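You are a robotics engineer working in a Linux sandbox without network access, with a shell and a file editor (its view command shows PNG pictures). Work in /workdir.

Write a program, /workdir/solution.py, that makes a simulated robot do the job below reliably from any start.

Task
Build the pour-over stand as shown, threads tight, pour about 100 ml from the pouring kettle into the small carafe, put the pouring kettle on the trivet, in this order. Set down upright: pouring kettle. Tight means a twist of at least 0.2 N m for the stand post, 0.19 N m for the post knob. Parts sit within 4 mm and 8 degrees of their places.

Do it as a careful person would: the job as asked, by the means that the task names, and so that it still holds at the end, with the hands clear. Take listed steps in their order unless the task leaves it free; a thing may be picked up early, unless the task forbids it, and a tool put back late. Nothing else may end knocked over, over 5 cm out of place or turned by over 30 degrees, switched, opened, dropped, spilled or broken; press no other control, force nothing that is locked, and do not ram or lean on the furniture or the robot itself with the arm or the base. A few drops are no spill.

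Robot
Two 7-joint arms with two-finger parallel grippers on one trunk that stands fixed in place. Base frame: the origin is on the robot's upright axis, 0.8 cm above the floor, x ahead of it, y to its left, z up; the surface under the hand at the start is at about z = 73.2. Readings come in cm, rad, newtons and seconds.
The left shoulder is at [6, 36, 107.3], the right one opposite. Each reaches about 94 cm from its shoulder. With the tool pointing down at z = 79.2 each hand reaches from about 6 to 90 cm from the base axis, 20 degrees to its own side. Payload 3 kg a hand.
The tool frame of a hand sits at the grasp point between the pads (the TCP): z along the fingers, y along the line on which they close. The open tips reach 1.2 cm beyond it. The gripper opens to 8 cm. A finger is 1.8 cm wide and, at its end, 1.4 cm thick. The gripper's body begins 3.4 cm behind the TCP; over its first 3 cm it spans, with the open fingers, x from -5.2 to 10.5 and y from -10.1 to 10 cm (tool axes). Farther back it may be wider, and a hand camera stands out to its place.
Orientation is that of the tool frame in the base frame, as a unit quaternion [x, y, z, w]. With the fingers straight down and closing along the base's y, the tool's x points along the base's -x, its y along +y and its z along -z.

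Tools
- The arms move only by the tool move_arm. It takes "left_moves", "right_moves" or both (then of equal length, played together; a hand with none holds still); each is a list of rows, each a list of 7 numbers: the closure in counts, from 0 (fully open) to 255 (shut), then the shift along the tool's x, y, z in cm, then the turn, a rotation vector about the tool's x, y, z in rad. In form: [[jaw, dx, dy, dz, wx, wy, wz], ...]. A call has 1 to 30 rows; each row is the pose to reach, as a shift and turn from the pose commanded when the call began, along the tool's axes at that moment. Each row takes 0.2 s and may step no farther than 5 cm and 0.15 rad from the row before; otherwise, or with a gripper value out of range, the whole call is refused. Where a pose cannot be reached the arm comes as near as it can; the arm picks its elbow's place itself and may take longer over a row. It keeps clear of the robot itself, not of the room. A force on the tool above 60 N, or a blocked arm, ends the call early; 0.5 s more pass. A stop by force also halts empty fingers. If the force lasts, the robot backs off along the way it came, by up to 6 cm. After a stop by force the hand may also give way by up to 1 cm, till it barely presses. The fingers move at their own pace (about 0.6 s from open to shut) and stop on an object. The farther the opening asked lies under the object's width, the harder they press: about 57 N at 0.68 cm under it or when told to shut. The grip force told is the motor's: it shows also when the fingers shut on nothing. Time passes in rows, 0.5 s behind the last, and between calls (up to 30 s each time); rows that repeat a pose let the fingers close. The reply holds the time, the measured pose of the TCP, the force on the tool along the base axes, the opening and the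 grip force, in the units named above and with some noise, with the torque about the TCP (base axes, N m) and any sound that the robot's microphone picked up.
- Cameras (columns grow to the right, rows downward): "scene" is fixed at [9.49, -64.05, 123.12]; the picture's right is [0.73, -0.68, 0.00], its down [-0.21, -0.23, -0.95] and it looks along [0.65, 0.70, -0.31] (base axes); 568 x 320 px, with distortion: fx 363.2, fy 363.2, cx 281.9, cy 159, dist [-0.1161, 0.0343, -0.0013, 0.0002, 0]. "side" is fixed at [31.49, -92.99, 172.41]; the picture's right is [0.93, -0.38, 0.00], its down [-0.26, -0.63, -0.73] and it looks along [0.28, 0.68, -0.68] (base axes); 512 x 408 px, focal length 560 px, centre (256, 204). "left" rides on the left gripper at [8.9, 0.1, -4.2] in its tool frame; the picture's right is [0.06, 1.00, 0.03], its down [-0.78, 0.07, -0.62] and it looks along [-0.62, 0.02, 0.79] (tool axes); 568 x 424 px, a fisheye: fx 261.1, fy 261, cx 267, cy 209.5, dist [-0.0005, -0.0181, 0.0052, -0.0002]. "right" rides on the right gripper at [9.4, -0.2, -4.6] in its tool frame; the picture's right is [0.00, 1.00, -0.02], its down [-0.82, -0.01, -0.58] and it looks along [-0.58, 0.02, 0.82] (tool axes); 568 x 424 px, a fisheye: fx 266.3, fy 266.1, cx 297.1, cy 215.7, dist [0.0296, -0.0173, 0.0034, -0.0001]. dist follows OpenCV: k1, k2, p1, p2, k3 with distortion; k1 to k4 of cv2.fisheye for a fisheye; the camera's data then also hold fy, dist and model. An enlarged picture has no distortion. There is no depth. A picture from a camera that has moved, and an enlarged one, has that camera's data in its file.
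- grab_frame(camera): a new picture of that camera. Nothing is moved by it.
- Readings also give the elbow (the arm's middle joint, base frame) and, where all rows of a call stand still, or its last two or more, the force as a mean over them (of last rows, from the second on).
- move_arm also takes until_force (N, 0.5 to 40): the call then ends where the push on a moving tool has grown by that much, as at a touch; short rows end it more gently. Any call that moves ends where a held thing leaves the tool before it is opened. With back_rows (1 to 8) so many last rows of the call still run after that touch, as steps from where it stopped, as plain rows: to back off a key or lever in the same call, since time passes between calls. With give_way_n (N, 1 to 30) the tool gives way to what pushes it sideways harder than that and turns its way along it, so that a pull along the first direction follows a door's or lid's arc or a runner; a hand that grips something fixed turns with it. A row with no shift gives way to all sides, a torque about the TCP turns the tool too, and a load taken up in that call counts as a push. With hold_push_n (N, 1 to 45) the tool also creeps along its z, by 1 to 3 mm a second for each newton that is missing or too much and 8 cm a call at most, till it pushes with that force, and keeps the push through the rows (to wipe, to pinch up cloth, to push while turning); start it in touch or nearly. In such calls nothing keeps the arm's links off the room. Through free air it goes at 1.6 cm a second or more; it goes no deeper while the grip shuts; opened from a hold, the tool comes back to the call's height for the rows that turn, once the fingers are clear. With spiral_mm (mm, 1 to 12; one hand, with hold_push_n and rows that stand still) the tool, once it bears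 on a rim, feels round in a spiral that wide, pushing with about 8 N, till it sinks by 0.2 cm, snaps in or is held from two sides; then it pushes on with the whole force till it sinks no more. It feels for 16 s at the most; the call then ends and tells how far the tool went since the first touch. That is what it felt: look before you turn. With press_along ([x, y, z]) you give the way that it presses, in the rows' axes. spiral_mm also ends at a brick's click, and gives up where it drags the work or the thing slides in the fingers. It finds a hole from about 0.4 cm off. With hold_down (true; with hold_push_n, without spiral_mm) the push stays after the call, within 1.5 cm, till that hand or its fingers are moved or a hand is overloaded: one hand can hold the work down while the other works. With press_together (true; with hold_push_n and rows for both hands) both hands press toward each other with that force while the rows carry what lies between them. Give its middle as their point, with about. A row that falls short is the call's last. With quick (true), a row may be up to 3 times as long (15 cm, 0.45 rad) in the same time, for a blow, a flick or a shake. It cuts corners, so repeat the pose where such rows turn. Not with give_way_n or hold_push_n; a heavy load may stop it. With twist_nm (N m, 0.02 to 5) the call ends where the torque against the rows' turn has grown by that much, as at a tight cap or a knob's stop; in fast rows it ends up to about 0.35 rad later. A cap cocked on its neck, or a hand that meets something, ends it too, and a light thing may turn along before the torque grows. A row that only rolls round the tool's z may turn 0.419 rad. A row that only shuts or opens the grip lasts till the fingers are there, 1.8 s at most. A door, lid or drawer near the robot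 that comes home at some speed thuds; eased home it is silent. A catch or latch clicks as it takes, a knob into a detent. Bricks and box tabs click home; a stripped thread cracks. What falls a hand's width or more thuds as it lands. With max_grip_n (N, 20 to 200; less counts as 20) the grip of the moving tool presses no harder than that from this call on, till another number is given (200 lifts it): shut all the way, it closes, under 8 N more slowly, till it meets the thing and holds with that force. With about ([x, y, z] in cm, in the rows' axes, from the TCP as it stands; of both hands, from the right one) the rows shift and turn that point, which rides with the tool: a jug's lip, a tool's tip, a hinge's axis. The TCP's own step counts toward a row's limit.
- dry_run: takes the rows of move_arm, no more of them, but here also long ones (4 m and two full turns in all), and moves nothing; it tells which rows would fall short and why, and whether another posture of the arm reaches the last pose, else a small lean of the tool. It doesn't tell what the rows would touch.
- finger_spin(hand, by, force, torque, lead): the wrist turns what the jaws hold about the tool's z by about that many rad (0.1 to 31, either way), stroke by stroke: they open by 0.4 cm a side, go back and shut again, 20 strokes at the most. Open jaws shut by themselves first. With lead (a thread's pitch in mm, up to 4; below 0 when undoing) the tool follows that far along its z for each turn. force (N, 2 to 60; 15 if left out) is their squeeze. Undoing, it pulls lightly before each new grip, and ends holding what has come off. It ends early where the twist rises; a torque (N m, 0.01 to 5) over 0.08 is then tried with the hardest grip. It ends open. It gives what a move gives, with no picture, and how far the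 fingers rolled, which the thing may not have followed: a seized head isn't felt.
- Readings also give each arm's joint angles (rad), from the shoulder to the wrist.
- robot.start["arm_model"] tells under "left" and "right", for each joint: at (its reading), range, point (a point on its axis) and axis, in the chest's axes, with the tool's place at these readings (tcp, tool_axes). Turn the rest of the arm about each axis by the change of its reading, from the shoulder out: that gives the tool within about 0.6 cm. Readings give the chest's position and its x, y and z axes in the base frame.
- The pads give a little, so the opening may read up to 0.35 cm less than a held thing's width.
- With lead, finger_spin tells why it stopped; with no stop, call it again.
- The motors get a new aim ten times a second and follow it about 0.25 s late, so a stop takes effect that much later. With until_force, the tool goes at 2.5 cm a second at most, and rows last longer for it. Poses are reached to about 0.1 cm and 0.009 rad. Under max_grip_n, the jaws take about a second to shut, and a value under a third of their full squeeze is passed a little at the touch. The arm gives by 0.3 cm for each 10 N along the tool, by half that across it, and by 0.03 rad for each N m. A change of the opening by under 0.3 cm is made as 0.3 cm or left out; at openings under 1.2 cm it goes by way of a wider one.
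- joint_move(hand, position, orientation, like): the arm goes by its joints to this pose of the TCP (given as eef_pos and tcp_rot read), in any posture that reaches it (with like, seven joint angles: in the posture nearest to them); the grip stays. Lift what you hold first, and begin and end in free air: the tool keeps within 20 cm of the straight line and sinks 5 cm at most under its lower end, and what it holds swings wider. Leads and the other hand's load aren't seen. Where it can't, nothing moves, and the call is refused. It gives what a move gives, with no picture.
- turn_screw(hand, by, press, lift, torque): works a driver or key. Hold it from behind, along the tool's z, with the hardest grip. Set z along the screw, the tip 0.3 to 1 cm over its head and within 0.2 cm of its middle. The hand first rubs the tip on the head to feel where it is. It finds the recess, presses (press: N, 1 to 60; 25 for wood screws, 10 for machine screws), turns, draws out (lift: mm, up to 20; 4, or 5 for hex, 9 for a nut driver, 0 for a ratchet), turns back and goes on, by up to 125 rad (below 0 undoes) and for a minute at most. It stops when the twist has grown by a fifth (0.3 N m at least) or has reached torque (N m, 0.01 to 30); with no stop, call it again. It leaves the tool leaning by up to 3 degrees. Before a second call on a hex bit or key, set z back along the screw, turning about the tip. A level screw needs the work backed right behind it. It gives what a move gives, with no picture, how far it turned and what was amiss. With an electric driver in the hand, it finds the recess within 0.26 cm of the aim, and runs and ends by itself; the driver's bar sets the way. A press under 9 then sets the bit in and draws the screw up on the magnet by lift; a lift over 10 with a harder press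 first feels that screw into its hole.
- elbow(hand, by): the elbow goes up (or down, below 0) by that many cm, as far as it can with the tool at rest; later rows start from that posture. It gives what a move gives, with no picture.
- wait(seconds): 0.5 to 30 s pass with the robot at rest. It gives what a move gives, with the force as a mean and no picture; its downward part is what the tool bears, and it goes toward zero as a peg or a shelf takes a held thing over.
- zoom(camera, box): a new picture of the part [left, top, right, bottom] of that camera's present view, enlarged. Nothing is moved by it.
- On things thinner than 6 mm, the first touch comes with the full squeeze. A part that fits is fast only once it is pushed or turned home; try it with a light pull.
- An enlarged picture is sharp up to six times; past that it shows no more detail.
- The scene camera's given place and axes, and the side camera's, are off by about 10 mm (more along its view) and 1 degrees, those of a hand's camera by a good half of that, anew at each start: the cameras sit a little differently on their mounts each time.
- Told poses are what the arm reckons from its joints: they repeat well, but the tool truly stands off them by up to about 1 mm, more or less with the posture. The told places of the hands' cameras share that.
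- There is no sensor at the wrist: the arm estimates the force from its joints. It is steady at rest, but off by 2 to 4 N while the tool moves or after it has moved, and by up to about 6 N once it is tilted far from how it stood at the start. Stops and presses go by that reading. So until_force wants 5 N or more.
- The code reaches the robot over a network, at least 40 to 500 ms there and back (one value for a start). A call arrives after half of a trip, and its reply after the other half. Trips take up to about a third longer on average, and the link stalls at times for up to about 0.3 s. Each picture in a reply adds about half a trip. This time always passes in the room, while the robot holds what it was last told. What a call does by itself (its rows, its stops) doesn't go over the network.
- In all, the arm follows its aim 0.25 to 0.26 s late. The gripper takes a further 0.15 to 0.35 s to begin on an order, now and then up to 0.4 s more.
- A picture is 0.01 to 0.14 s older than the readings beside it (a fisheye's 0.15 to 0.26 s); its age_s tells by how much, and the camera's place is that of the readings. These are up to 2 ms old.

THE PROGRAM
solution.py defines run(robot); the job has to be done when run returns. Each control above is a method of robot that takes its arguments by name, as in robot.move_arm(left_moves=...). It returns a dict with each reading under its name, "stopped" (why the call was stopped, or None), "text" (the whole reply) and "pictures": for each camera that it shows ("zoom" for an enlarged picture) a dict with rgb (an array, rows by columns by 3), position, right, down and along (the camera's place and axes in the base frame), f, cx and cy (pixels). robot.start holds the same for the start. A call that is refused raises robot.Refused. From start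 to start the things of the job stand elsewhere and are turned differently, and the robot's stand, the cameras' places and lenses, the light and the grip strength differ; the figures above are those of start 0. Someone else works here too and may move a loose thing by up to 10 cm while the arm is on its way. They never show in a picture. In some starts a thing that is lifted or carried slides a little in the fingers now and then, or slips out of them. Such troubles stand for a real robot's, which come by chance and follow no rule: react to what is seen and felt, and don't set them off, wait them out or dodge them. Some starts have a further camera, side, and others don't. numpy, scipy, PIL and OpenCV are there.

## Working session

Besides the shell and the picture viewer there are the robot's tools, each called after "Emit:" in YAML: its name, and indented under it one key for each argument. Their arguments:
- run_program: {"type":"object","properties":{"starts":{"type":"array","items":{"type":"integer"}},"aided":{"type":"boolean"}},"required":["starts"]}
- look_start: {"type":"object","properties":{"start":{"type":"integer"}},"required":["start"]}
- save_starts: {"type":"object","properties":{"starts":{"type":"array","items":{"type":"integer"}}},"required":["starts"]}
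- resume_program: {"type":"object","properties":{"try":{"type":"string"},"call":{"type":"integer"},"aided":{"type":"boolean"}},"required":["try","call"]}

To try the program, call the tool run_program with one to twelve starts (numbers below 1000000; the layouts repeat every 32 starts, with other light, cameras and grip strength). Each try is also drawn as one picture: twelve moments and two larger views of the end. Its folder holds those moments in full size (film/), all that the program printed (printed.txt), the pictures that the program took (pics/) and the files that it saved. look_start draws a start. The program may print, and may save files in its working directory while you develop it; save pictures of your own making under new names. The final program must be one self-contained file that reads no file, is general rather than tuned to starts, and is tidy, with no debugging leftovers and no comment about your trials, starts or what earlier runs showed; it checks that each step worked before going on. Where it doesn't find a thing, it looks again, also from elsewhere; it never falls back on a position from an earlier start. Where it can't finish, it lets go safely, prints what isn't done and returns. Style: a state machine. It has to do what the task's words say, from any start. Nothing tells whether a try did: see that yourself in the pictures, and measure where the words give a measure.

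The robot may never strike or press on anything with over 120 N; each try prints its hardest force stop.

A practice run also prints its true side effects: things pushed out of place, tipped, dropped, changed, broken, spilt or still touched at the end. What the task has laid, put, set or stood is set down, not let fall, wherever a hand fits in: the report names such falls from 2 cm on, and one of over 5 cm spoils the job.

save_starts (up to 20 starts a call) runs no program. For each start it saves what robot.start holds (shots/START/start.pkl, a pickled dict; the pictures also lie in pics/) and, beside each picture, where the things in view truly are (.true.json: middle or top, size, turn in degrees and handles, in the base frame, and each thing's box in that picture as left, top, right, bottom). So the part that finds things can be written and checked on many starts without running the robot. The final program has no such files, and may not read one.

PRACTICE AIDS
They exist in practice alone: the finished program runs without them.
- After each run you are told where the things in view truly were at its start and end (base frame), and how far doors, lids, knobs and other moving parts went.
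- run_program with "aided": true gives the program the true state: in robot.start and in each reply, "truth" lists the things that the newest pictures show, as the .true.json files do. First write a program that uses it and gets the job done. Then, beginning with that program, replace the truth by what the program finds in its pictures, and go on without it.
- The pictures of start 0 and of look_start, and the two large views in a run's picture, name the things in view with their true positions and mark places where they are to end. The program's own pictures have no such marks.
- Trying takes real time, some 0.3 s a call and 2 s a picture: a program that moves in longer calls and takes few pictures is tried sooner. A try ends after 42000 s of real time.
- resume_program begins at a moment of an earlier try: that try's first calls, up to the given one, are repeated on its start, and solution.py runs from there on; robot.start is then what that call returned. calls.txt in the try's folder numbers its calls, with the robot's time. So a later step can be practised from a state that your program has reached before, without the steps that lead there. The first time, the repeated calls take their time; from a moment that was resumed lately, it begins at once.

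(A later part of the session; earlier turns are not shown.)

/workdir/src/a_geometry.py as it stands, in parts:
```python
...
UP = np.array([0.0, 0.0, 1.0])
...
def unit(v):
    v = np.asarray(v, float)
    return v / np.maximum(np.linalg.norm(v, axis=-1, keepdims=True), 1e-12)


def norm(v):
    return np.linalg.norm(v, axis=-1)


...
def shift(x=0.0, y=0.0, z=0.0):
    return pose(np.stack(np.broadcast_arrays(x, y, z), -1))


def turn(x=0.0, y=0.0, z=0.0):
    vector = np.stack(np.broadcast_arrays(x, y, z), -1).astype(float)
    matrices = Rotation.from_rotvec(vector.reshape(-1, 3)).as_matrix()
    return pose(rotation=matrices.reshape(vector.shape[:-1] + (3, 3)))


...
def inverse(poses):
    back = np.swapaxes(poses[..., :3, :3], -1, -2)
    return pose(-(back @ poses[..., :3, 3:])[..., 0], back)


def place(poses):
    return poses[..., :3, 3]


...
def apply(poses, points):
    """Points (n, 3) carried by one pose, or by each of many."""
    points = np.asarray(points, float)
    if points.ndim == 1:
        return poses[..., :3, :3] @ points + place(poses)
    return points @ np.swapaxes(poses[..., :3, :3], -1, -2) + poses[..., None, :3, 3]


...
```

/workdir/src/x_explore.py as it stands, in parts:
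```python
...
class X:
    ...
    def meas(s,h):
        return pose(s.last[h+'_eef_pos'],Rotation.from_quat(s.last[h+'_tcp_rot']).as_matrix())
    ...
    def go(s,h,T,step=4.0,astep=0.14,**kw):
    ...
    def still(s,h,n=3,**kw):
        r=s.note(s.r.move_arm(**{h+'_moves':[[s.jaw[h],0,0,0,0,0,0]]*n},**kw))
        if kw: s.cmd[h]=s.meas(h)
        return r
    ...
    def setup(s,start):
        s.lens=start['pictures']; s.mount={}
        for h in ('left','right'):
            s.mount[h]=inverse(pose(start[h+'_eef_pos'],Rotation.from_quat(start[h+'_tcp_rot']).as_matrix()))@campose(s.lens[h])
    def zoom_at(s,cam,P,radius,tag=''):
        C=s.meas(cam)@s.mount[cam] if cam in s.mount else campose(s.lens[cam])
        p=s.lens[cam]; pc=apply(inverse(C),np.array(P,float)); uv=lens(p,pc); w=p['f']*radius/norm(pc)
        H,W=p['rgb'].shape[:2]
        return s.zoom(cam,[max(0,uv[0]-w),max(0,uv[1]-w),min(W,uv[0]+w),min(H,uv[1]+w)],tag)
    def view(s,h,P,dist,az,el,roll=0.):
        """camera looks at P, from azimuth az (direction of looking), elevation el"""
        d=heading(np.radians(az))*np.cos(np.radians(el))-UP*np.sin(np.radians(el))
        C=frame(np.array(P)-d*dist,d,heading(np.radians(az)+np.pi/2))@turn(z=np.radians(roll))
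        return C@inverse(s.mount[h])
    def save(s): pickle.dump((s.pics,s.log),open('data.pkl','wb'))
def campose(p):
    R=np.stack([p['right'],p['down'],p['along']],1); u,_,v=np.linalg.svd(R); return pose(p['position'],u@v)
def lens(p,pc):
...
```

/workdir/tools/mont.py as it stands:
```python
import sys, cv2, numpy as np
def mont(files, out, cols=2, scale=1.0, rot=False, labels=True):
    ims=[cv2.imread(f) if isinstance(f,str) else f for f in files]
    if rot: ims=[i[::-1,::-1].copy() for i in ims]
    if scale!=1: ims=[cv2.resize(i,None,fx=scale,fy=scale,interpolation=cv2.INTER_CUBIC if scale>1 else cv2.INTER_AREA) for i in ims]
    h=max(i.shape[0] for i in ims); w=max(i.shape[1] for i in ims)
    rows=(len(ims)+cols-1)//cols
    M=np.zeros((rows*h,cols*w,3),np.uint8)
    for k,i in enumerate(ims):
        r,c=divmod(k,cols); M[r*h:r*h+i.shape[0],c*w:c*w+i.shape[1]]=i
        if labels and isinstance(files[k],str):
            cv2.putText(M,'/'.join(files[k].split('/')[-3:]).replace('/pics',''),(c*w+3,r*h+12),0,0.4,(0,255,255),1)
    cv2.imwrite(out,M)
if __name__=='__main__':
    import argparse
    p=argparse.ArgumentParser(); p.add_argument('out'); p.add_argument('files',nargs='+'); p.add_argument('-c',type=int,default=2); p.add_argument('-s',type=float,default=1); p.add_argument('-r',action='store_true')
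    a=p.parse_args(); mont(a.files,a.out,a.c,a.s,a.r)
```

```bash
cd /workdir; python3 - <<'EOF'
import pickle,numpy as np
pics,log=pickle.load(open('runs/004_start0/data.pkl','rb'))
std={'stopped','text','time_s','truth','chest position','chest axes'}|{h+k for h in('left','right') for k in ['_eef_pos','_tcp_rot','_force','_mean force','_torque','_finger_gap','_grasp_force','_joint angles','_elbow'," joints allow a turn about the tool's z of"]}
for i,r in enumerate(log):
    h='left' if "left joints allow a turn about the tool's z of" in r else 'right'
    if h+'_mean force' in r: continue
    print(i,r['time_s'],h[0],r[h+'_eef_pos'],r[h+'_joint angles'],r['stopped'],{k:v for k,v in r.items() if k not in std})
print([t['name'] for t in pics[0]['truth']], [t['name'] for t in pics[1]['truth']])
EOF
P=runs/004_start0/pics; ls $P | grep png | tr '\n' ' '
```

```text
0 2.2 l [66.27, 4.94, 106.96] [0.328, 0.607, 0.222, 1.175, -0.113, 1.6, 0.122] None {}
2 5.8 l [68.92, 0.18, 103.73] [0.569, 0.831, 0.18, 0.941, -0.646, 1.672, -0.653] None {}
4 9.3 l [68.13, 1.97, 101.51] [0.414, 0.428, 0.223, 1.758, -1.056, 0.867, -1.182] None {}
6 14.0 l [57.46, 3.2, 103.02] [0.456, 0.251, 0.194, 1.848, -0.332, 1.115, 0.293] None {}
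8 17.9 l [72.1, 5.65, 104.24] [0.202, 0.735, 0.161, 1.096, 0.393, 1.471, 0.82] None {}
10 21.4 l [70.13, 11.57, 102.37] [0.154, 0.642, 0.223, 1.248, 0.07, 1.478, -0.171] None {}
12 24.4 l [72.33, 8.69, 102.38] [0.302, 1.133, 0.188, 0.365, -0.01, 1.962, -0.075] None {'left hand out of reach, approached as far as the arm can': 'row 2 (row 2: the arm is stretched; short by 3.5 cm and 0.122 rad)'}
21 35.4 l [66.26, 13.35, 91.4] [0.232, 0.925, 0.131, 1.033, 0.065, 1.794, 0.269] None {}
23 38.3 l [62.66, 19.46, 91.47] [0.161, 0.703, 0.112, 1.415, 0.052, 1.644, 0.182] None {}
25 41.5 l [66.11, 27.28, 100.14] [0.08, 0.7, 0.072, 1.189, 0.012, 1.88, 0.077] None {}
27 45.2 l [63.6, -1.07, 88.48] [0.426, 1.278, 0.206, 0.485, 0.089, 1.951, 0.482] None {'left hand out of reach, approached as far as the arm can': 'row 9 (row 9: the arm is stretched; short by 2.3 cm and 0.0 rad)'}
29 47.0 l [63.62, -1.07, 88.35] [0.426, 1.276, 0.206, 0.489, 0.089, 1.948, 0.48] None {'left hand out of reach, approached as far as the arm can': 'row 1 (row 1: the arm is stretched; short by 2.7 cm and 0.0 rad)'}
31 49.1 l [64.52, 0.86, 89.67] [0.405, 1.283, 0.201, 0.44, 0.082, 1.995, 0.459] None {'left hand out of reach, approached as far as the arm can': 'row 1 (row 1: the arm is stretched; short by 1.3 cm and 0.0 rad)'}
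33 50.9 l [64.62, 1.02, 89.63] [0.401, 1.274, 0.202, 0.459, 0.08, 1.986, 0.456] None {'left hand out of reach, approached as far as the arm can': 'row 1 (row 1: the arm is stretched; short by 3.6 cm and 0.035 rad)'}
35 55.1 l [62.14, 24.95, 122.79] [0.009, 0.037, 0.19, 1.623, -0.009, 1.482, 0.194] None {}
36 57.3 r [67.31, -1.14, 106.97] [0.386, 0.691, 0.215, 1.042, -0.122, 1.599, 0.229] None {}
38 61.3 r [68.59, 1.82, 105.03] [0.536, 1.045, 0.318, 0.49, -0.541, 1.883, -0.255] None {'right hand out of reach, approached as far as the arm can': 'row 5 (row 5: the arm is stretched; short by 0.7 cm and 0.07 rad)'}
40 63.8 r [68.5, 2.0, 104.46] [0.487, 0.887, 0.351, 0.817, -0.614, 1.719, -0.375] None {'right hand out of reach, approached as far as the arm can': 'row 3 (row 3: the arm would meet the other arm; short by 0.5 cm and 0.175 rad)'}
42 65.9 r [68.34, 2.0, 104.38] [0.485, 0.881, 0.351, 0.826, -0.611, 1.717, -0.363] None {'right hand out of reach, approached as far as the arm can': 'row 1 (row 1: the arm would meet the other arm; short by 1.6 cm and 0.122 rad)'}
44 68.5 r [68.78, 1.28, 104.31] [0.553, 1.052, 0.222, 0.483, -0.452, 1.881, -0.278] None {'right hand out of reach, approached as far as the arm can': 'row 3 (row 3: the arm is stretched; short by 0.6 cm and 0.175 rad)'}
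46 72.2 r [71.11, -7.55, 102.09] [0.155, 0.702, 0.302, 1.182, 0.035, 1.433, -0.026] None {}
48 75.5 r [72.99, -5.31, 102.1] [0.297, 1.063, 0.26, 0.52, -0.038, 1.806, 0.044] None {'right hand out of reach, approached as far as the arm can': 'row 1 (row 1: the arm is stretched; short by 0.6 cm and 0.017 rad)'}
57 87.1 r [63.28, -29.55, 119.5] [-0.019, 0.042, 0.134, 1.7, -0.003, 1.398, 0.115] None {}
['cork pad', 'small carafe', 'brass arm', 'cone dripper', 'stand post', 'post knob', 'pouring kettle', 'trivet', 'stand base', 'trivet'] ['cork pad', 'small carafe', 'brass arm', 'cone dripper', 'stand post', 'post knob', 'pouring kettle', 'trivet', 'stand base', 'trivet']
000_left.png 000_right.png 000_scene.png 000_side.png 003_left.png 004_zoom.png 005_zoom.png 009_left.png 010_zoom.png 011_zoom.png 014_left.png 015_zoom.png 016_zoom.png 020_left.png 021_zoom.png 022_zoom.png 025_left.png 026_zoom.png 028_zoom.png 031_left.png 032_zoom.png 033_zoom.png 037_left.png 038_zoom.png 039_zoom.png 042_zoom.png 046_zoom.png 049_zoom.png 054_zoom.png 057_zoom.png 061_zoom.png 064_zoom.png 068_zoom.png 071_zoom.png 074_zoom.png 079_right.png 080_zoom.png 081_zoom.png 085_right.png 086_zoom.png 087_zoom.png 090_right.png 091_zoom.png 092_zoom.png 096_right.png 097_zoom.png 098_zoom.png 101_right.png 102_zoom.png 103_zoom.png 107_right.png 108_zoom.png 109_zoom.png 112_right.png 113_zoom.png 114_zoom.png 118_zoom.png 121_zoom.png 125_zoom.png 
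```

```bash
cd /workdir; python3 - <<'EOF'
import pickle,numpy as np
pics,log=pickle.load(open('runs/004_start0/data.pkl','rb'))
for t in pics[1]['truth'][-3:]: print(t)
EOF
P=runs/004_start0/pics; python3 tools/mont.py tmp/a.png $P/0{04,11,42,49,54,57,61,64,68}_zoom.png -c 3
```

```text
{'name': 'trivet', 'top': [71.3, -19.2, 73.9], 'size': [9.2, 9.2], 'yaw': 174.0}
{'name': 'stand base', 'centre': [74.6, -2.6, 74.7], 'size': [18.5, 12.0, 3.0], 'yaw': -42.0, 'tilt': 0, 'foot_top_z': [73.2, 76.2]}
{'name': 'trivet', 'centre': [71.3, -19.2, 73.6], 'size': [10.0, 10.0, 0.8], 'yaw': -96.0, 'tilt': 0, 'foot_top_z': [73.2, 74.0]}
```

View /workdir/tmp/a.png

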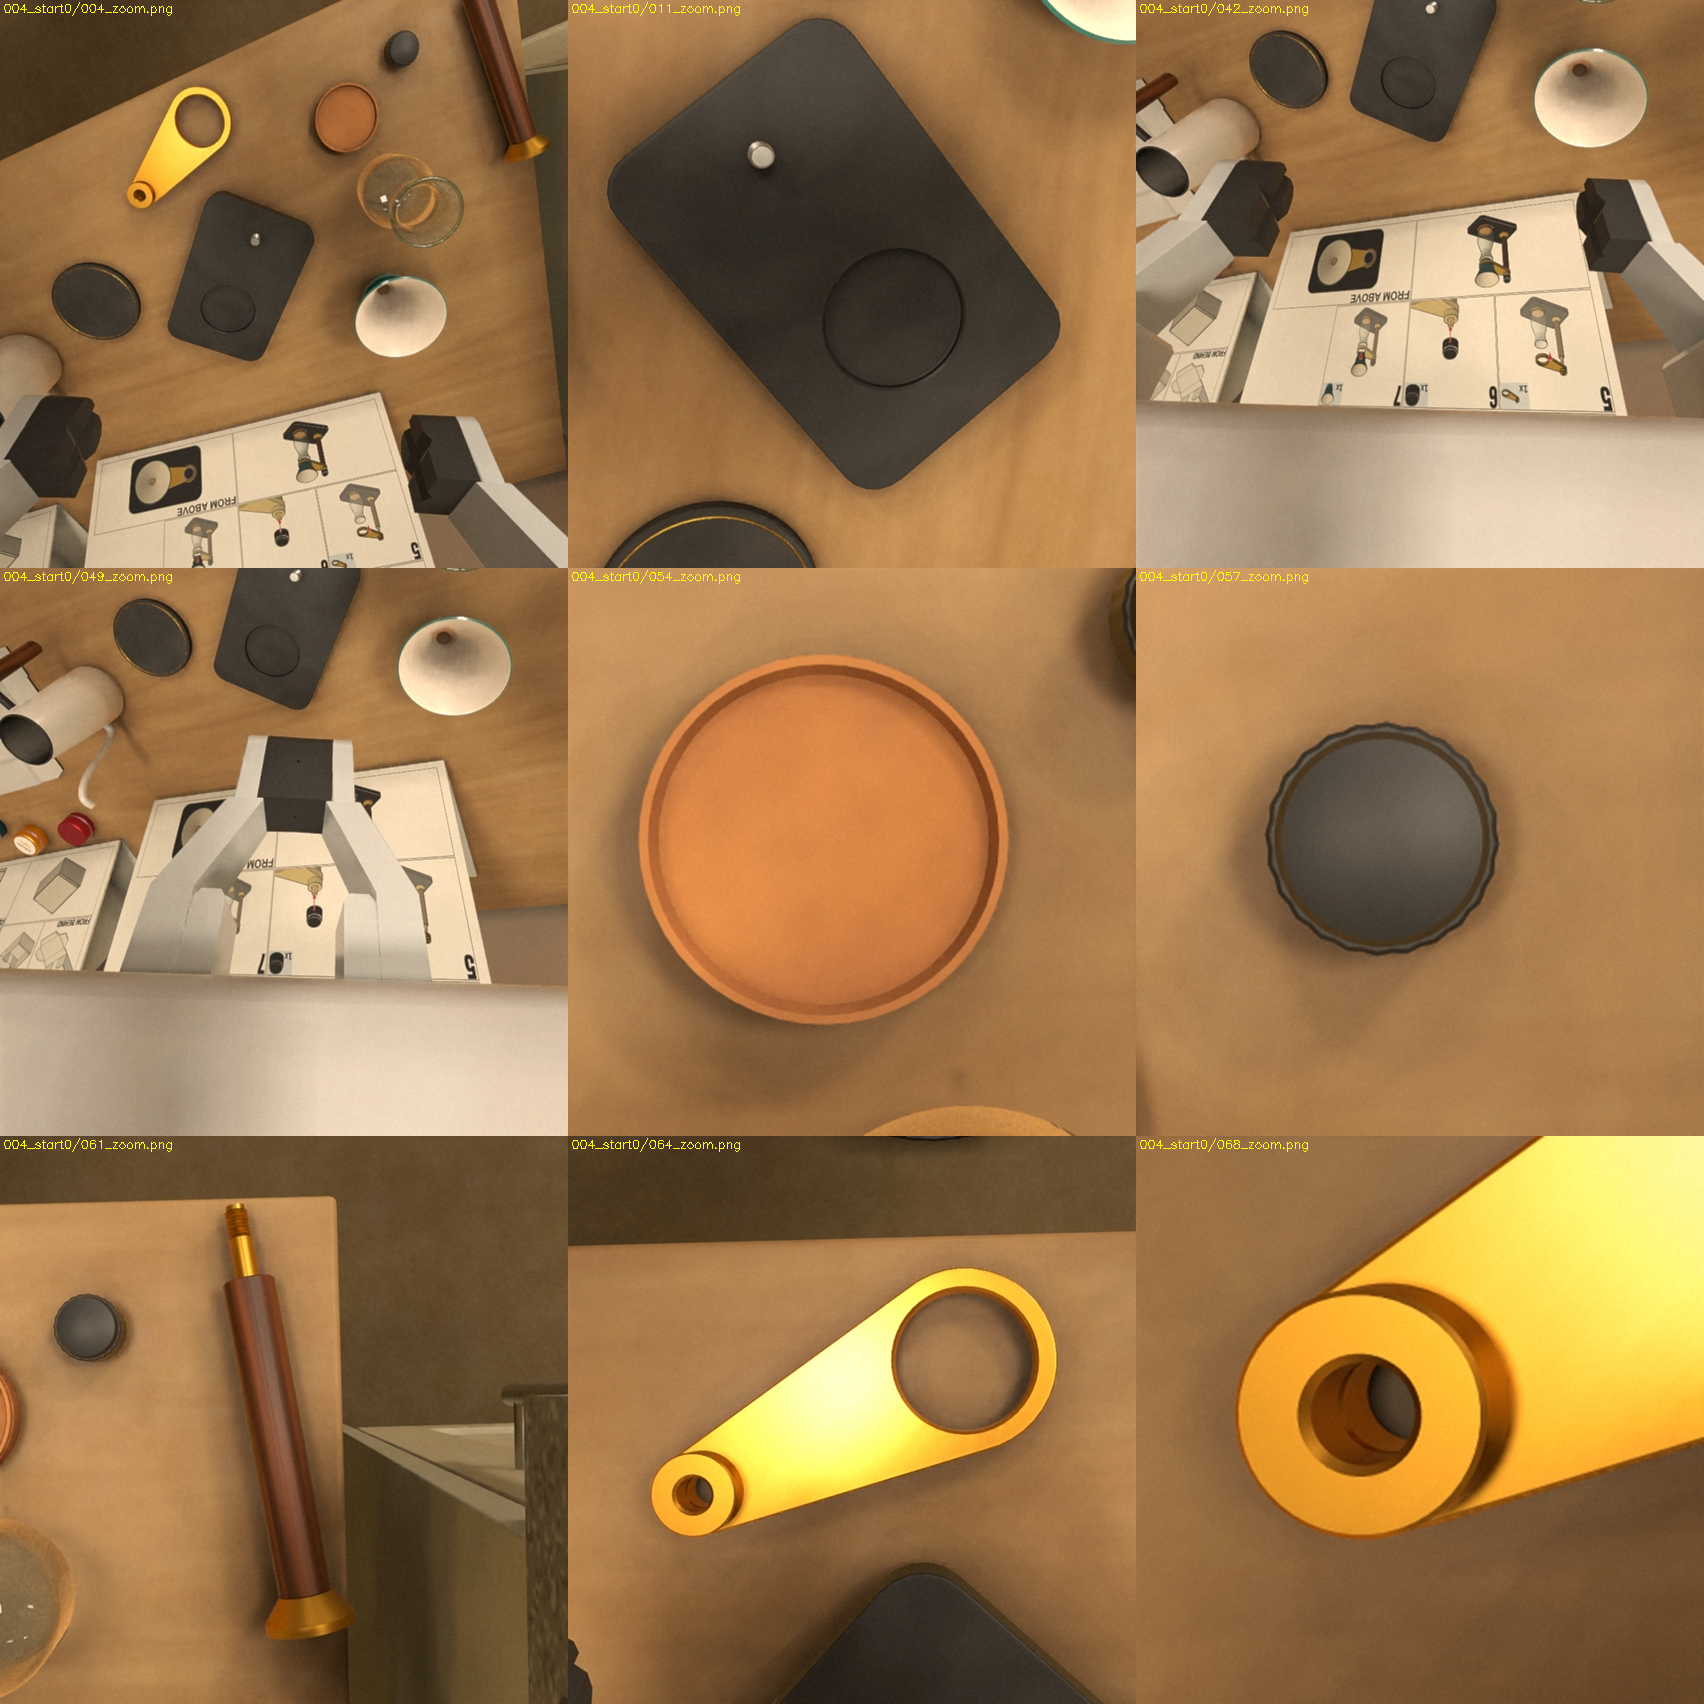

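```bash
cd /workdir
cat > solution.py <<'EOF'
import sys; sys.path.insert(0,'/workdir/src')
from x_explore import *
def run(robot):
    x=X(robot); x.setup(robot.start)
    try:
        h='left'; home=x.cmd[h]
        x.go(h,x.view(h,[70,16,100],32,0,10))
        for name,P,r,v in [('carafe',[70,16.1,79.5],7,(30,-10,2,0)),('cork',[62.5,13.9,74],4,(24,-10,8,0)),('knob',[58.8,20.1,74],2.5,(20,-10,8,0)),
                            ('dripper',[81.8,12.9,77],5.5,(42,10,3,0)),('arm',[59.6,-2.7,74.2],7.5,(22,20,6,0)),('base',[74.6,-2.6,75],11,(38,10,5,0))]:
            x.go(h,x.view(h,P,*v)); x.still(h,2); x.zoom_at(h,P,r,name); print(x.last[h+'_joint angles'])
        x.zoom_at(h,[70.5,1.2,75.7],2,'stud')
        x.go(h,x.view(h,[70,16,105],32,0,10)); x.go(h,home)
        h='right'; home=x.cmd[h]
        K=[76.2,-31.9,78.3]
        x.go(h,x.view(h,K,30,10,85,0)); x.still(h,2); x.zoom_at(h,K,12,'kettletop'); x.zoom_at(h,[75,-32,82],5,'kettlein')
        x.go(h,x.view(h,K,30,10,65,0)); x.still(h,2); x.zoom_at(h,K,12,'kettletop'); x.zoom_at(h,[75,-32,82],5,'kettlein')
        x.go(h,x.view(h,K,30,10,50,0)); x.still(h,2); x.zoom_at(h,[75,-32,82],5,'kettlein')
        x.go(h,x.view(h,K,34,100,50,0)); x.still(h,2); x.zoom_at(h,K,12,'kettle')
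        x.go(h,x.view(h,K,30,100,5,0)); x.still(h,2); x.zoom_at(h,K,12,'kettle');  x.zoom_at(h,[83.5,-30.6,80],5,'spout'); print(x.last[h+'_joint angles'])
        x.go(h,x.view(h,K,34,100,50,0))
        L=place(x.meas('left'))+[0,0,12]
        x.go(h,x.view(h,L,55,90,0,0)); x.still(h,2); x.zoom_at(h,L,20,'hand'); x.zoom_at(h,L+[-20,0,0],40,'hand')
        x.go('left',x.cmd['left']@turn(z=np.pi/2)); x.still(h,2); x.zoom_at(h,L,20,'hand');  x.zoom_at(h,L-[0,0,10],7,'hand')
        x.go('left',x.cmd['left']@turn(z=-np.pi/2)); x.still(h,2); x.zoom_at(h,L-[3,0,9],8,'hand')
    finally: x.save()
EOF
```

```text
(no output)
```

Emit:
run_program:
  starts: [0]
  aided: true

```text
start 0: the program ran to its end; ended at 51 s after 52 calls; force stops 0; side effects: none; picture: runs/005_start0/film.png
truly, at the start (base frame, cm): cork pad middle [62.5, 13.9, 73.9], turned -75.0 degrees; small carafe middle [70.0, 16.1, 79.3], turned -132.0 degrees; brass arm middle [59.6, -2.7, 74.2], turned 116.0 degrees; cone dripper middle [81.8, 12.9, 76.7], turned -177.0 degrees; stand post middle [62.6, 27.8, 74.6], turned -170.0 degrees; post knob middle [58.8, 20.1, 74.1], turned -63.0 degrees; pouring kettle middle [76.2, -31.9, 78.3], turned -170.0 degrees; trivet top [71.3, -19.2, 73.9], turned 174.0 degrees
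truly, at the end (base frame, cm): cork pad middle [62.5, 13.9, 73.9], turned -75.0 degrees; small carafe middle [70.0, 16.1, 79.3], turned -132.0 degrees; brass arm middle [59.6, -2.7, 74.2], turned 116.0 degrees; cone dripper middle [81.8, 12.9, 76.7], turned -177.0 degrees; stand post middle [62.6, 27.8, 74.6], turned -170.0 degrees; post knob middle [58.8, 20.1, 74.1], turned -63.0 degrees; pouring kettle middle [76.2, -31.9, 78.3], turned -170.0 degrees; trivet top [71.3, -19.2, 73.9], turned 174.0 degrees
truly, parts that move: sample box inner wall turns from 90 (shut) to 0 (open) degrees: -0 at the start, -0 to -0 on the way, -0 at the end; sample box wall top turns from 90 (shut) to 0 (open) degrees: -0 at the start, -0 to -0 on the way, -0 at the end; sample box front wall turns from 90 (shut) to 0 (open) degrees: -0 at the start, -0 to -0 on the way, -0 at the end; sample box left front ear turns from 90 (shut) to 0 (open) degrees: -0 at the start, -0 to -0 on the way, -0 at the end; sample box right front ear turns from 90 (shut) to 0 (open) degrees: -0 at the start, -0 to -0 on the way, -0 at the end; sample box right side turns from 90 (shut) to 0 (open) degrees: -0 at the start, -0 to -0 on the way, -0 at the end; sample box left side turns from 90 (shut) to 0 (open) degrees: -0 at the start, -0 to -0 on the way, -0 at the end
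[-0.993, -1.344, 1.946, 2.606, 2.66, 0.59, -1.281]
[-1.047, -1.281, 2.035, 2.503, 2.567, 0.503, -1.22]
[-1.077, -1.349, 2.037, 2.597, 2.653, 0.656, -1.295]
[-1.349, -0.993, 2.313, 2.096, 2.274, -0.248, -0.892]
off left (np.float64(5.051382875714577), np.float64(0.06768510575274096)) chest axes: [[1.0, -0.0001, 0.0001], [0.0001, 1.0, 0.0], [-0.0001, 0.0, 1.0]]
[-1.52, -1.124, 2.389, 1.578, 2.854, -0.579, -1.424]
off left (np.float64(2.212832412312306), np.float64(0.03254148876121578)) chest axes: [[1.0, 0.0, 0.0], [0.0, 1.0, 0.0001], [0.0, -0.0001, 1.0]]
[-1.492, -1.112, 2.409, 1.546, 2.824, -0.576, -1.433]
off left (np.float64(2.7840986844005053), np.float64(0.01528742422037274)) chest axes: [[1.0, 0.0001, 0.0001], [-0.0001, 1.0, -0.0001], [-0.0001, 0.0001, 1.0]]
off left (np.float64(21.419768906316428), np.float64(0.7418366389280366)) chest axes: [[1.0, 0.0, 0.0], [0.0, 1.0, -0.0001], [0.0, 0.0001, 1.0]]
off right (np.float64(6.448306442756069), np.float64(0.14181700601033123)) chest axes: [[1.0, 0.0, 0.0], [0.0, 1.0, 0.0], [0.0, 0.0, 1.0]]
off right (np.float64(3.3163284660014685), np.float64(0.15023335309922173)) chest axes: [[1.0, -0.0001, -0.0001], [0.0001, 1.0, 0.0001], [0.0001, -0.0001, 1.0]]
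[-0.457, 1.349, 0.363, 0.456, 0.281, 1.691, -2.059]
off left (np.float64(0.1319090595827288), np.float64(0.13230040349258104)) chest axes: [[1.0, 0.0, 0.0], [0.0, 1.0, 0.0], [0.0, 0.0, 1.0]]
```

```bash
cd /workdir; cat > tools/showlog.py <<'EOF'
import pickle,sys
pics,log=pickle.load(open(sys.argv[1]+'/data.pkl','rb'))
std={'stopped','text','time_s','truth','chest position','chest axes'}|{h+k for h in('left','right') for k in ['_eef_pos','_tcp_rot','_force','_mean force','_torque','_finger_gap','_grasp_force','_joint angles','_elbow'," joints allow a turn about the tool's z of"]}
for i,r in enumerate(log):
    h='left' if "left joints allow a turn about the tool's z of" in r else 'right'
    if h+'_mean force' in r: continue
    print(i,r['time_s'],h[0],r[h+'_eef_pos'],r[h+'_joint angles'],r['stopped'] or '',[v for k,v in r.items() if k not in std] or '')
EOF
python3 tools/showlog.py runs/005_start0; P=runs/005_start0/pics; python3 tools/mont.py tmp/a.png $P/*_zoom.png -c 5 -s 0.62
```

```text
0 1.8 l [47.75, 15.51, 108.29] [-0.042, -0.538, 0.522, 2.751, -0.443, 0.246, 0.855]  
1 5.7 l [49.07, 19.21, 84.61] [-0.991, -1.346, 1.948, 2.606, 2.665, 0.59, -1.281]  
3 7.8 l [48.07, 15.91, 80.44] [-1.044, -1.288, 2.037, 2.505, 2.585, 0.504, -1.223]  
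5 9.9 l [48.26, 21.41, 79.93] [-1.077, -1.347, 2.035, 2.599, 2.653, 0.658, -1.297]  
7 12.4 l [49.32, 6.53, 83.16] [-1.356, -0.99, 2.32, 2.093, 2.272, -0.257, -0.894]  
9 14.8 l [48.29, -2.69, 80.96] [-1.52, -1.126, 2.389, 1.576, 2.854, -0.581, -1.424]  ['row 3 (row 3: joint 5, 6 at its end (1 is at the shoulder); short by 1.4 cm and 0.035 rad)']
11 16.9 l [46.96, -6.09, 81.56] [-1.492, -1.114, 2.409, 1.546, 2.824, -0.578, -1.433]  ['row 2 (row 2: joint 5, 6 at its end (1 is at the shoulder); short by 2.2 cm and 0.035 rad)']
13 20.8 l [47.77, 13.86, 111.06] [-0.651, -0.333, 1.248, 2.114, 2.85, -0.571, -2.311]  ['row 10 (row 10: joint 5, 6 at its end (1 is at the shoulder); short by 2.8 cm and 0.017 rad)']
14 21.5 l [47.88, 13.98, 111.08] [-0.641, -0.323, 1.234, 2.112, 2.85, -0.571, -2.316]  ['row 1 (row 1: joint 5, 6 at its end (1 is at the shoulder); short by 3.5 cm and 0.122 rad)']
15 23.6 r [75.26, -30.87, 104.41] [0.079, 0.997, 0.031, 0.546, -0.068, 1.99, -0.047]  ['row 6 (row 6: the arm is stretched; short by 2.8 cm and 0.07 rad)']
17 26.2 r [72.04, -32.52, 99.45] [0.08, 0.522, -0.019, 1.499, -0.035, 1.295, -0.096]  
19 28.5 r [66.89, -33.52, 97.74] [0.061, 0.246, -0.017, 2.023, -0.017, 0.787, -0.112]  
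21 32.6 r [78.2, -43.74, 100.68] [-0.264, 0.635, 0.187, 1.326, -0.017, 1.194, -1.848]  
23 35.5 r [79.35, -50.37, 88.15] [-0.457, 1.351, 0.365, 0.454, 0.281, 1.691, -2.059]  ['row 5 (row 5: the arm is stretched; short by 0.4 cm and 0.017 rad)']
25 38.7 r [78.26, -43.77, 100.74] [-0.168, 0.625, 0.052, 1.332, 0.066, 1.185, -1.888]  
26 41.7 r [47.81, -31.84, 128.29] [-0.344, -0.394, 0.017, 2.11, 0.918, 1.723, -1.873]  
28 45.8 l [47.81, 14.0, 110.97] [-0.581, -0.295, 1.213, 2.131, 2.754, -0.571, -3.656]  ['row 12 (row 12: joint 6, 7 at its end (1 is at the shoulder); short by 0.1 cm and 0.14 rad)']
30 50.2 l [47.84, 14.01, 110.97] [-0.588, -0.295, 1.218, 2.129, 2.758, -0.572, -2.087]  
```

View /workdir/tmp/a.png

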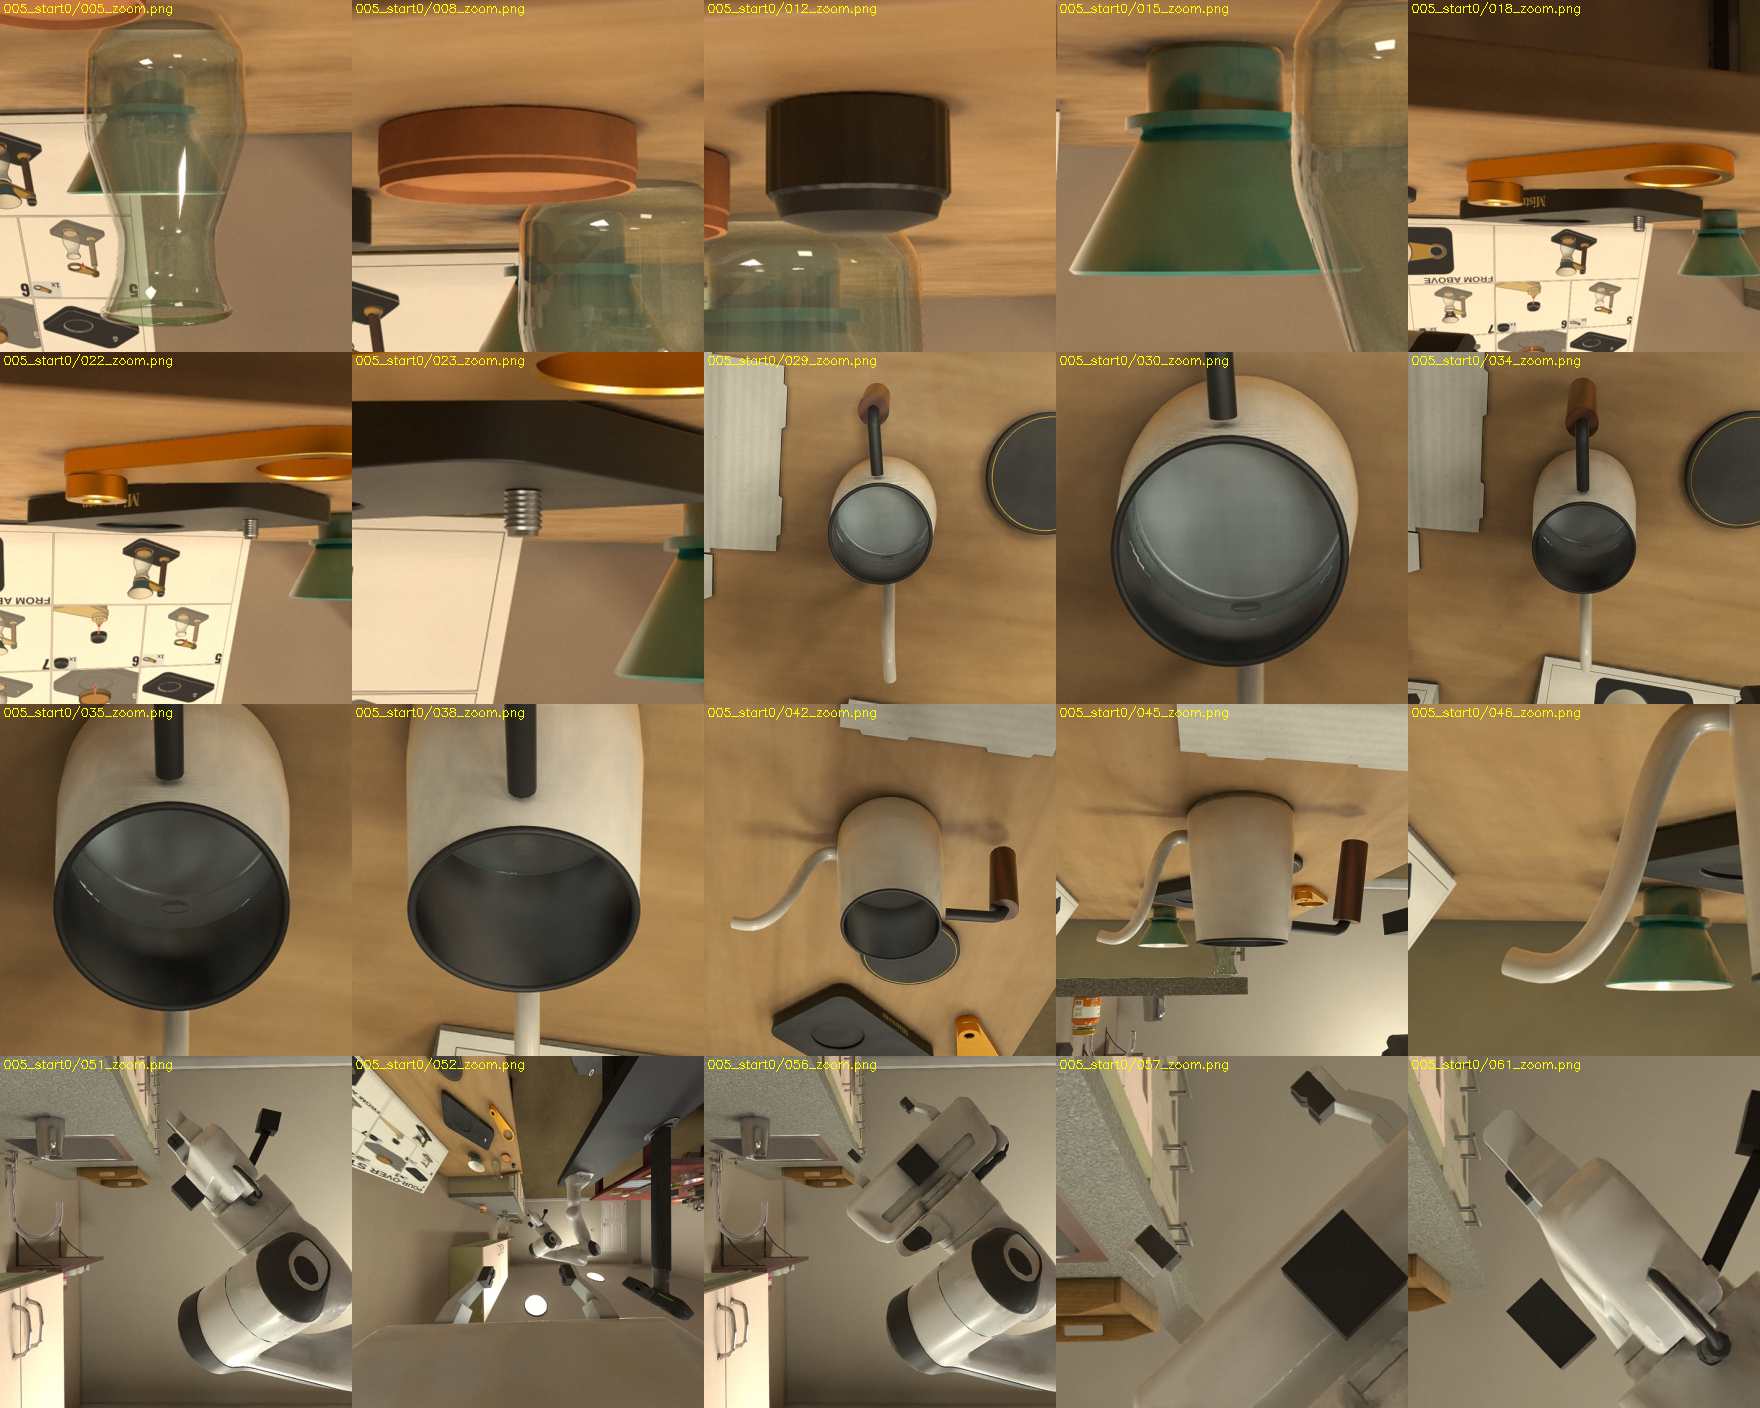

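```bash
cd /workdir; cat > tools/siftba.py <<'EOF'
import sys; sys.path.insert(0,'/workdir/src')
from x_explore import *
from scipy.optimize import least_squares
def rays(p,uv,off=0.0):
    return unit(np.c_[(uv[:,0]+off-p['cx'])/p['f'],(uv[:,1]+off-p['cy'])/p['f'],np.ones(len(uv))])
def delta(x): return shift(*x[:3])@turn(*x[3:6])
def ba(pics,verbose=True):
    sift=cv2.SIFT_create(contrastThreshold=0.01,enable_precise_upscale=True); F=[]
    for p in pics:
        k,d=sift.detectAndCompute(cv2.cvtColor(p['rgb'],cv2.COLOR_RGB2GRAY),None); F.append((np.array([a.pt for a in k]),d))
    M=[]; bf=cv2.BFMatcher()
    for i in range(len(pics)):
        for j in range(i):
            if norm(pics[i]['position']-pics[j]['position'])<3: continue
            m=[a for a,b in bf.knnMatch(F[i][1],F[j][1],k=2) if a.distance<0.75*b.distance]
            if len(m)>5: M.append((i,j,F[i][0][[a.queryIdx for a in m]],F[j][0][[a.trainIdx for a in m]]))
    C0=[campose(p) for p in pics]
    def res(x,parts=False):
        C=[c@delta(x) for c in C0]; out=[]
        for i,j,a,b in M:
            ra=rays(pics[i],a)@C[i][:3,:3].T; rb=rays(pics[j],b)@C[j][:3,:3].T
            out.append(unit(np.cross(ra,rb))@(place(C[i])-place(C[j])))
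        return out if parts else np.concatenate(out+[x[:3]/0.5*0.05,x[3:]/0.01*0.05])
    x=np.zeros(6)
    for fs in (0.5,0.15,0.05): x=least_squares(res,x,loss='cauchy',f_scale=fs).x
    r=res(x); 
    if verbose: print(np.round(x[:3],3),np.round(np.degrees(x[3:]),3),len(r),(abs(r)<0.1).sum(),np.median(abs(r[abs(r)<0.3])))
    return x
if __name__=='__main__':
    pics=pickle.load(open('runs/004_start0/data.pkl','rb'))[0]; p2=pickle.load(open('runs/005_start0/data.pkl','rb'))[0]
    out={}
    for h in ('left','right'):
        ba([p for p in pics if p['cam']==h and 'model' not in p and p['tag']=='cal'])
        out[h]=ba([p for p in pics+p2 if p['cam']==h and 'model' not in p and p['tag'] not in('hand',)])
    pickle.dump(out,open('data/cal0.pkl','wb'))
EOF
python3 tools/siftba.py
cat > tools/rect.py <<'EOF'
import sys; sys.path.insert(0,'/workdir/src'); sys.path.insert(0,'/workdir/tools')
from siftba import *
cal=pickle.load(open('/workdir/data/cal0.pkl','rb'))
def rect(p,O,U,V,ur,vr,px,grid=1.0,gain=1.3):
    C=campose(p)@delta(cal[p['cam']]) if p['cam'] in cal else campose(p)
    u=np.arange(ur[0],ur[1],1/px); v=np.arange(vr[1],vr[0],-1/px)
    P=np.array(O)+u[None,:,None]*np.array(U)+v[:,None,None]*np.array(V)
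    uv=lens(p,apply(inverse(C),P.reshape(-1,3))).reshape(len(v),len(u),2).astype(np.float32)
    im=cv2.remap(p['rgb'][...,::-1].copy(),uv[...,0],uv[...,1],cv2.INTER_CUBIC); im=(255*(im/255.)**(1/gain)).astype(np.uint8); o=im.copy()
    for a in np.arange(np.ceil(ur[0]/grid)*grid,ur[1],grid):
        x=int(round((a-ur[0])*px)); cv2.line(o,(x,0),(x,len(v)),(255,255,0),1)
    for a in np.arange(np.ceil(vr[0]/grid)*grid,vr[1],grid):
        y=int(round((vr[1]-a)*px)); cv2.line(o,(0,y),(len(u),y),(255,255,0),1)
    im=cv2.addWeighted(im,0.75,o,0.25,0)
    for a in np.arange(np.ceil(ur[0]/grid)*grid,ur[1],grid): cv2.putText(im,'%g'%a,(int(round((a-ur[0])*px))+1,10),0,0.35,(255,255,255),1)
    for a in np.arange(np.ceil(vr[0]/grid)*grid,vr[1],grid): cv2.putText(im,'%g'%a,(0,int(round((vr[1]-a)*px))-1),0,0.35,(255,255,255),1)
    return im
def side(p,O,ur,vr,px,**k):
    d=np.array(O)-p['position']; U=unit(np.cross(d,UP)); return rect(p,O,U,UP,ur,vr,px,**k)
EOF
python3 - <<'EOF'
import sys; sys.path.insert(0,'/workdir/tools')
from rect import *; from mont import mont
p2=pickle.load(open('runs/005_start0/data.pkl','rb'))[0]
g=lambda t,i=0:[p for p in p2 if p['tag']==t][i]
z=73.2
mont([side(g('carafe'),[70,16.1,z],(-7,7),(-1,13),50),side(g('dripper'),[81.8,12.9,z],(-5,5),(-1,9),70),side(g('cork'),[62.5,13.9,z],(-3.5,3.5),(-1,2.5),100,grid=.5),side(g('knob'),[58.8,20.1,z],(-2,2),(-.5,2.5),150,grid=.5)],'tmp/a.png',2)
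im=cv2.imread('tmp/a.png'); cv2.imwrite('tmp/a.png',im[:1160])
EOF
```

```text
[-0.089 -0.04  37.709] [23.632 11.652 65.636] 3330 640 0.09425362405084253
[-0.074 -0.112 37.751] [26.895 25.185 12.82 ] 16316 1577 0.12061500336299924
[ 0.376 -0.043  0.423] [-0.307 -0.614  0.096] 1634 816 0.03584751829461264
[ 0.555 -0.753 31.446] [ 1.883 -0.137  0.257] 7059 468 0.1384703822477088
```

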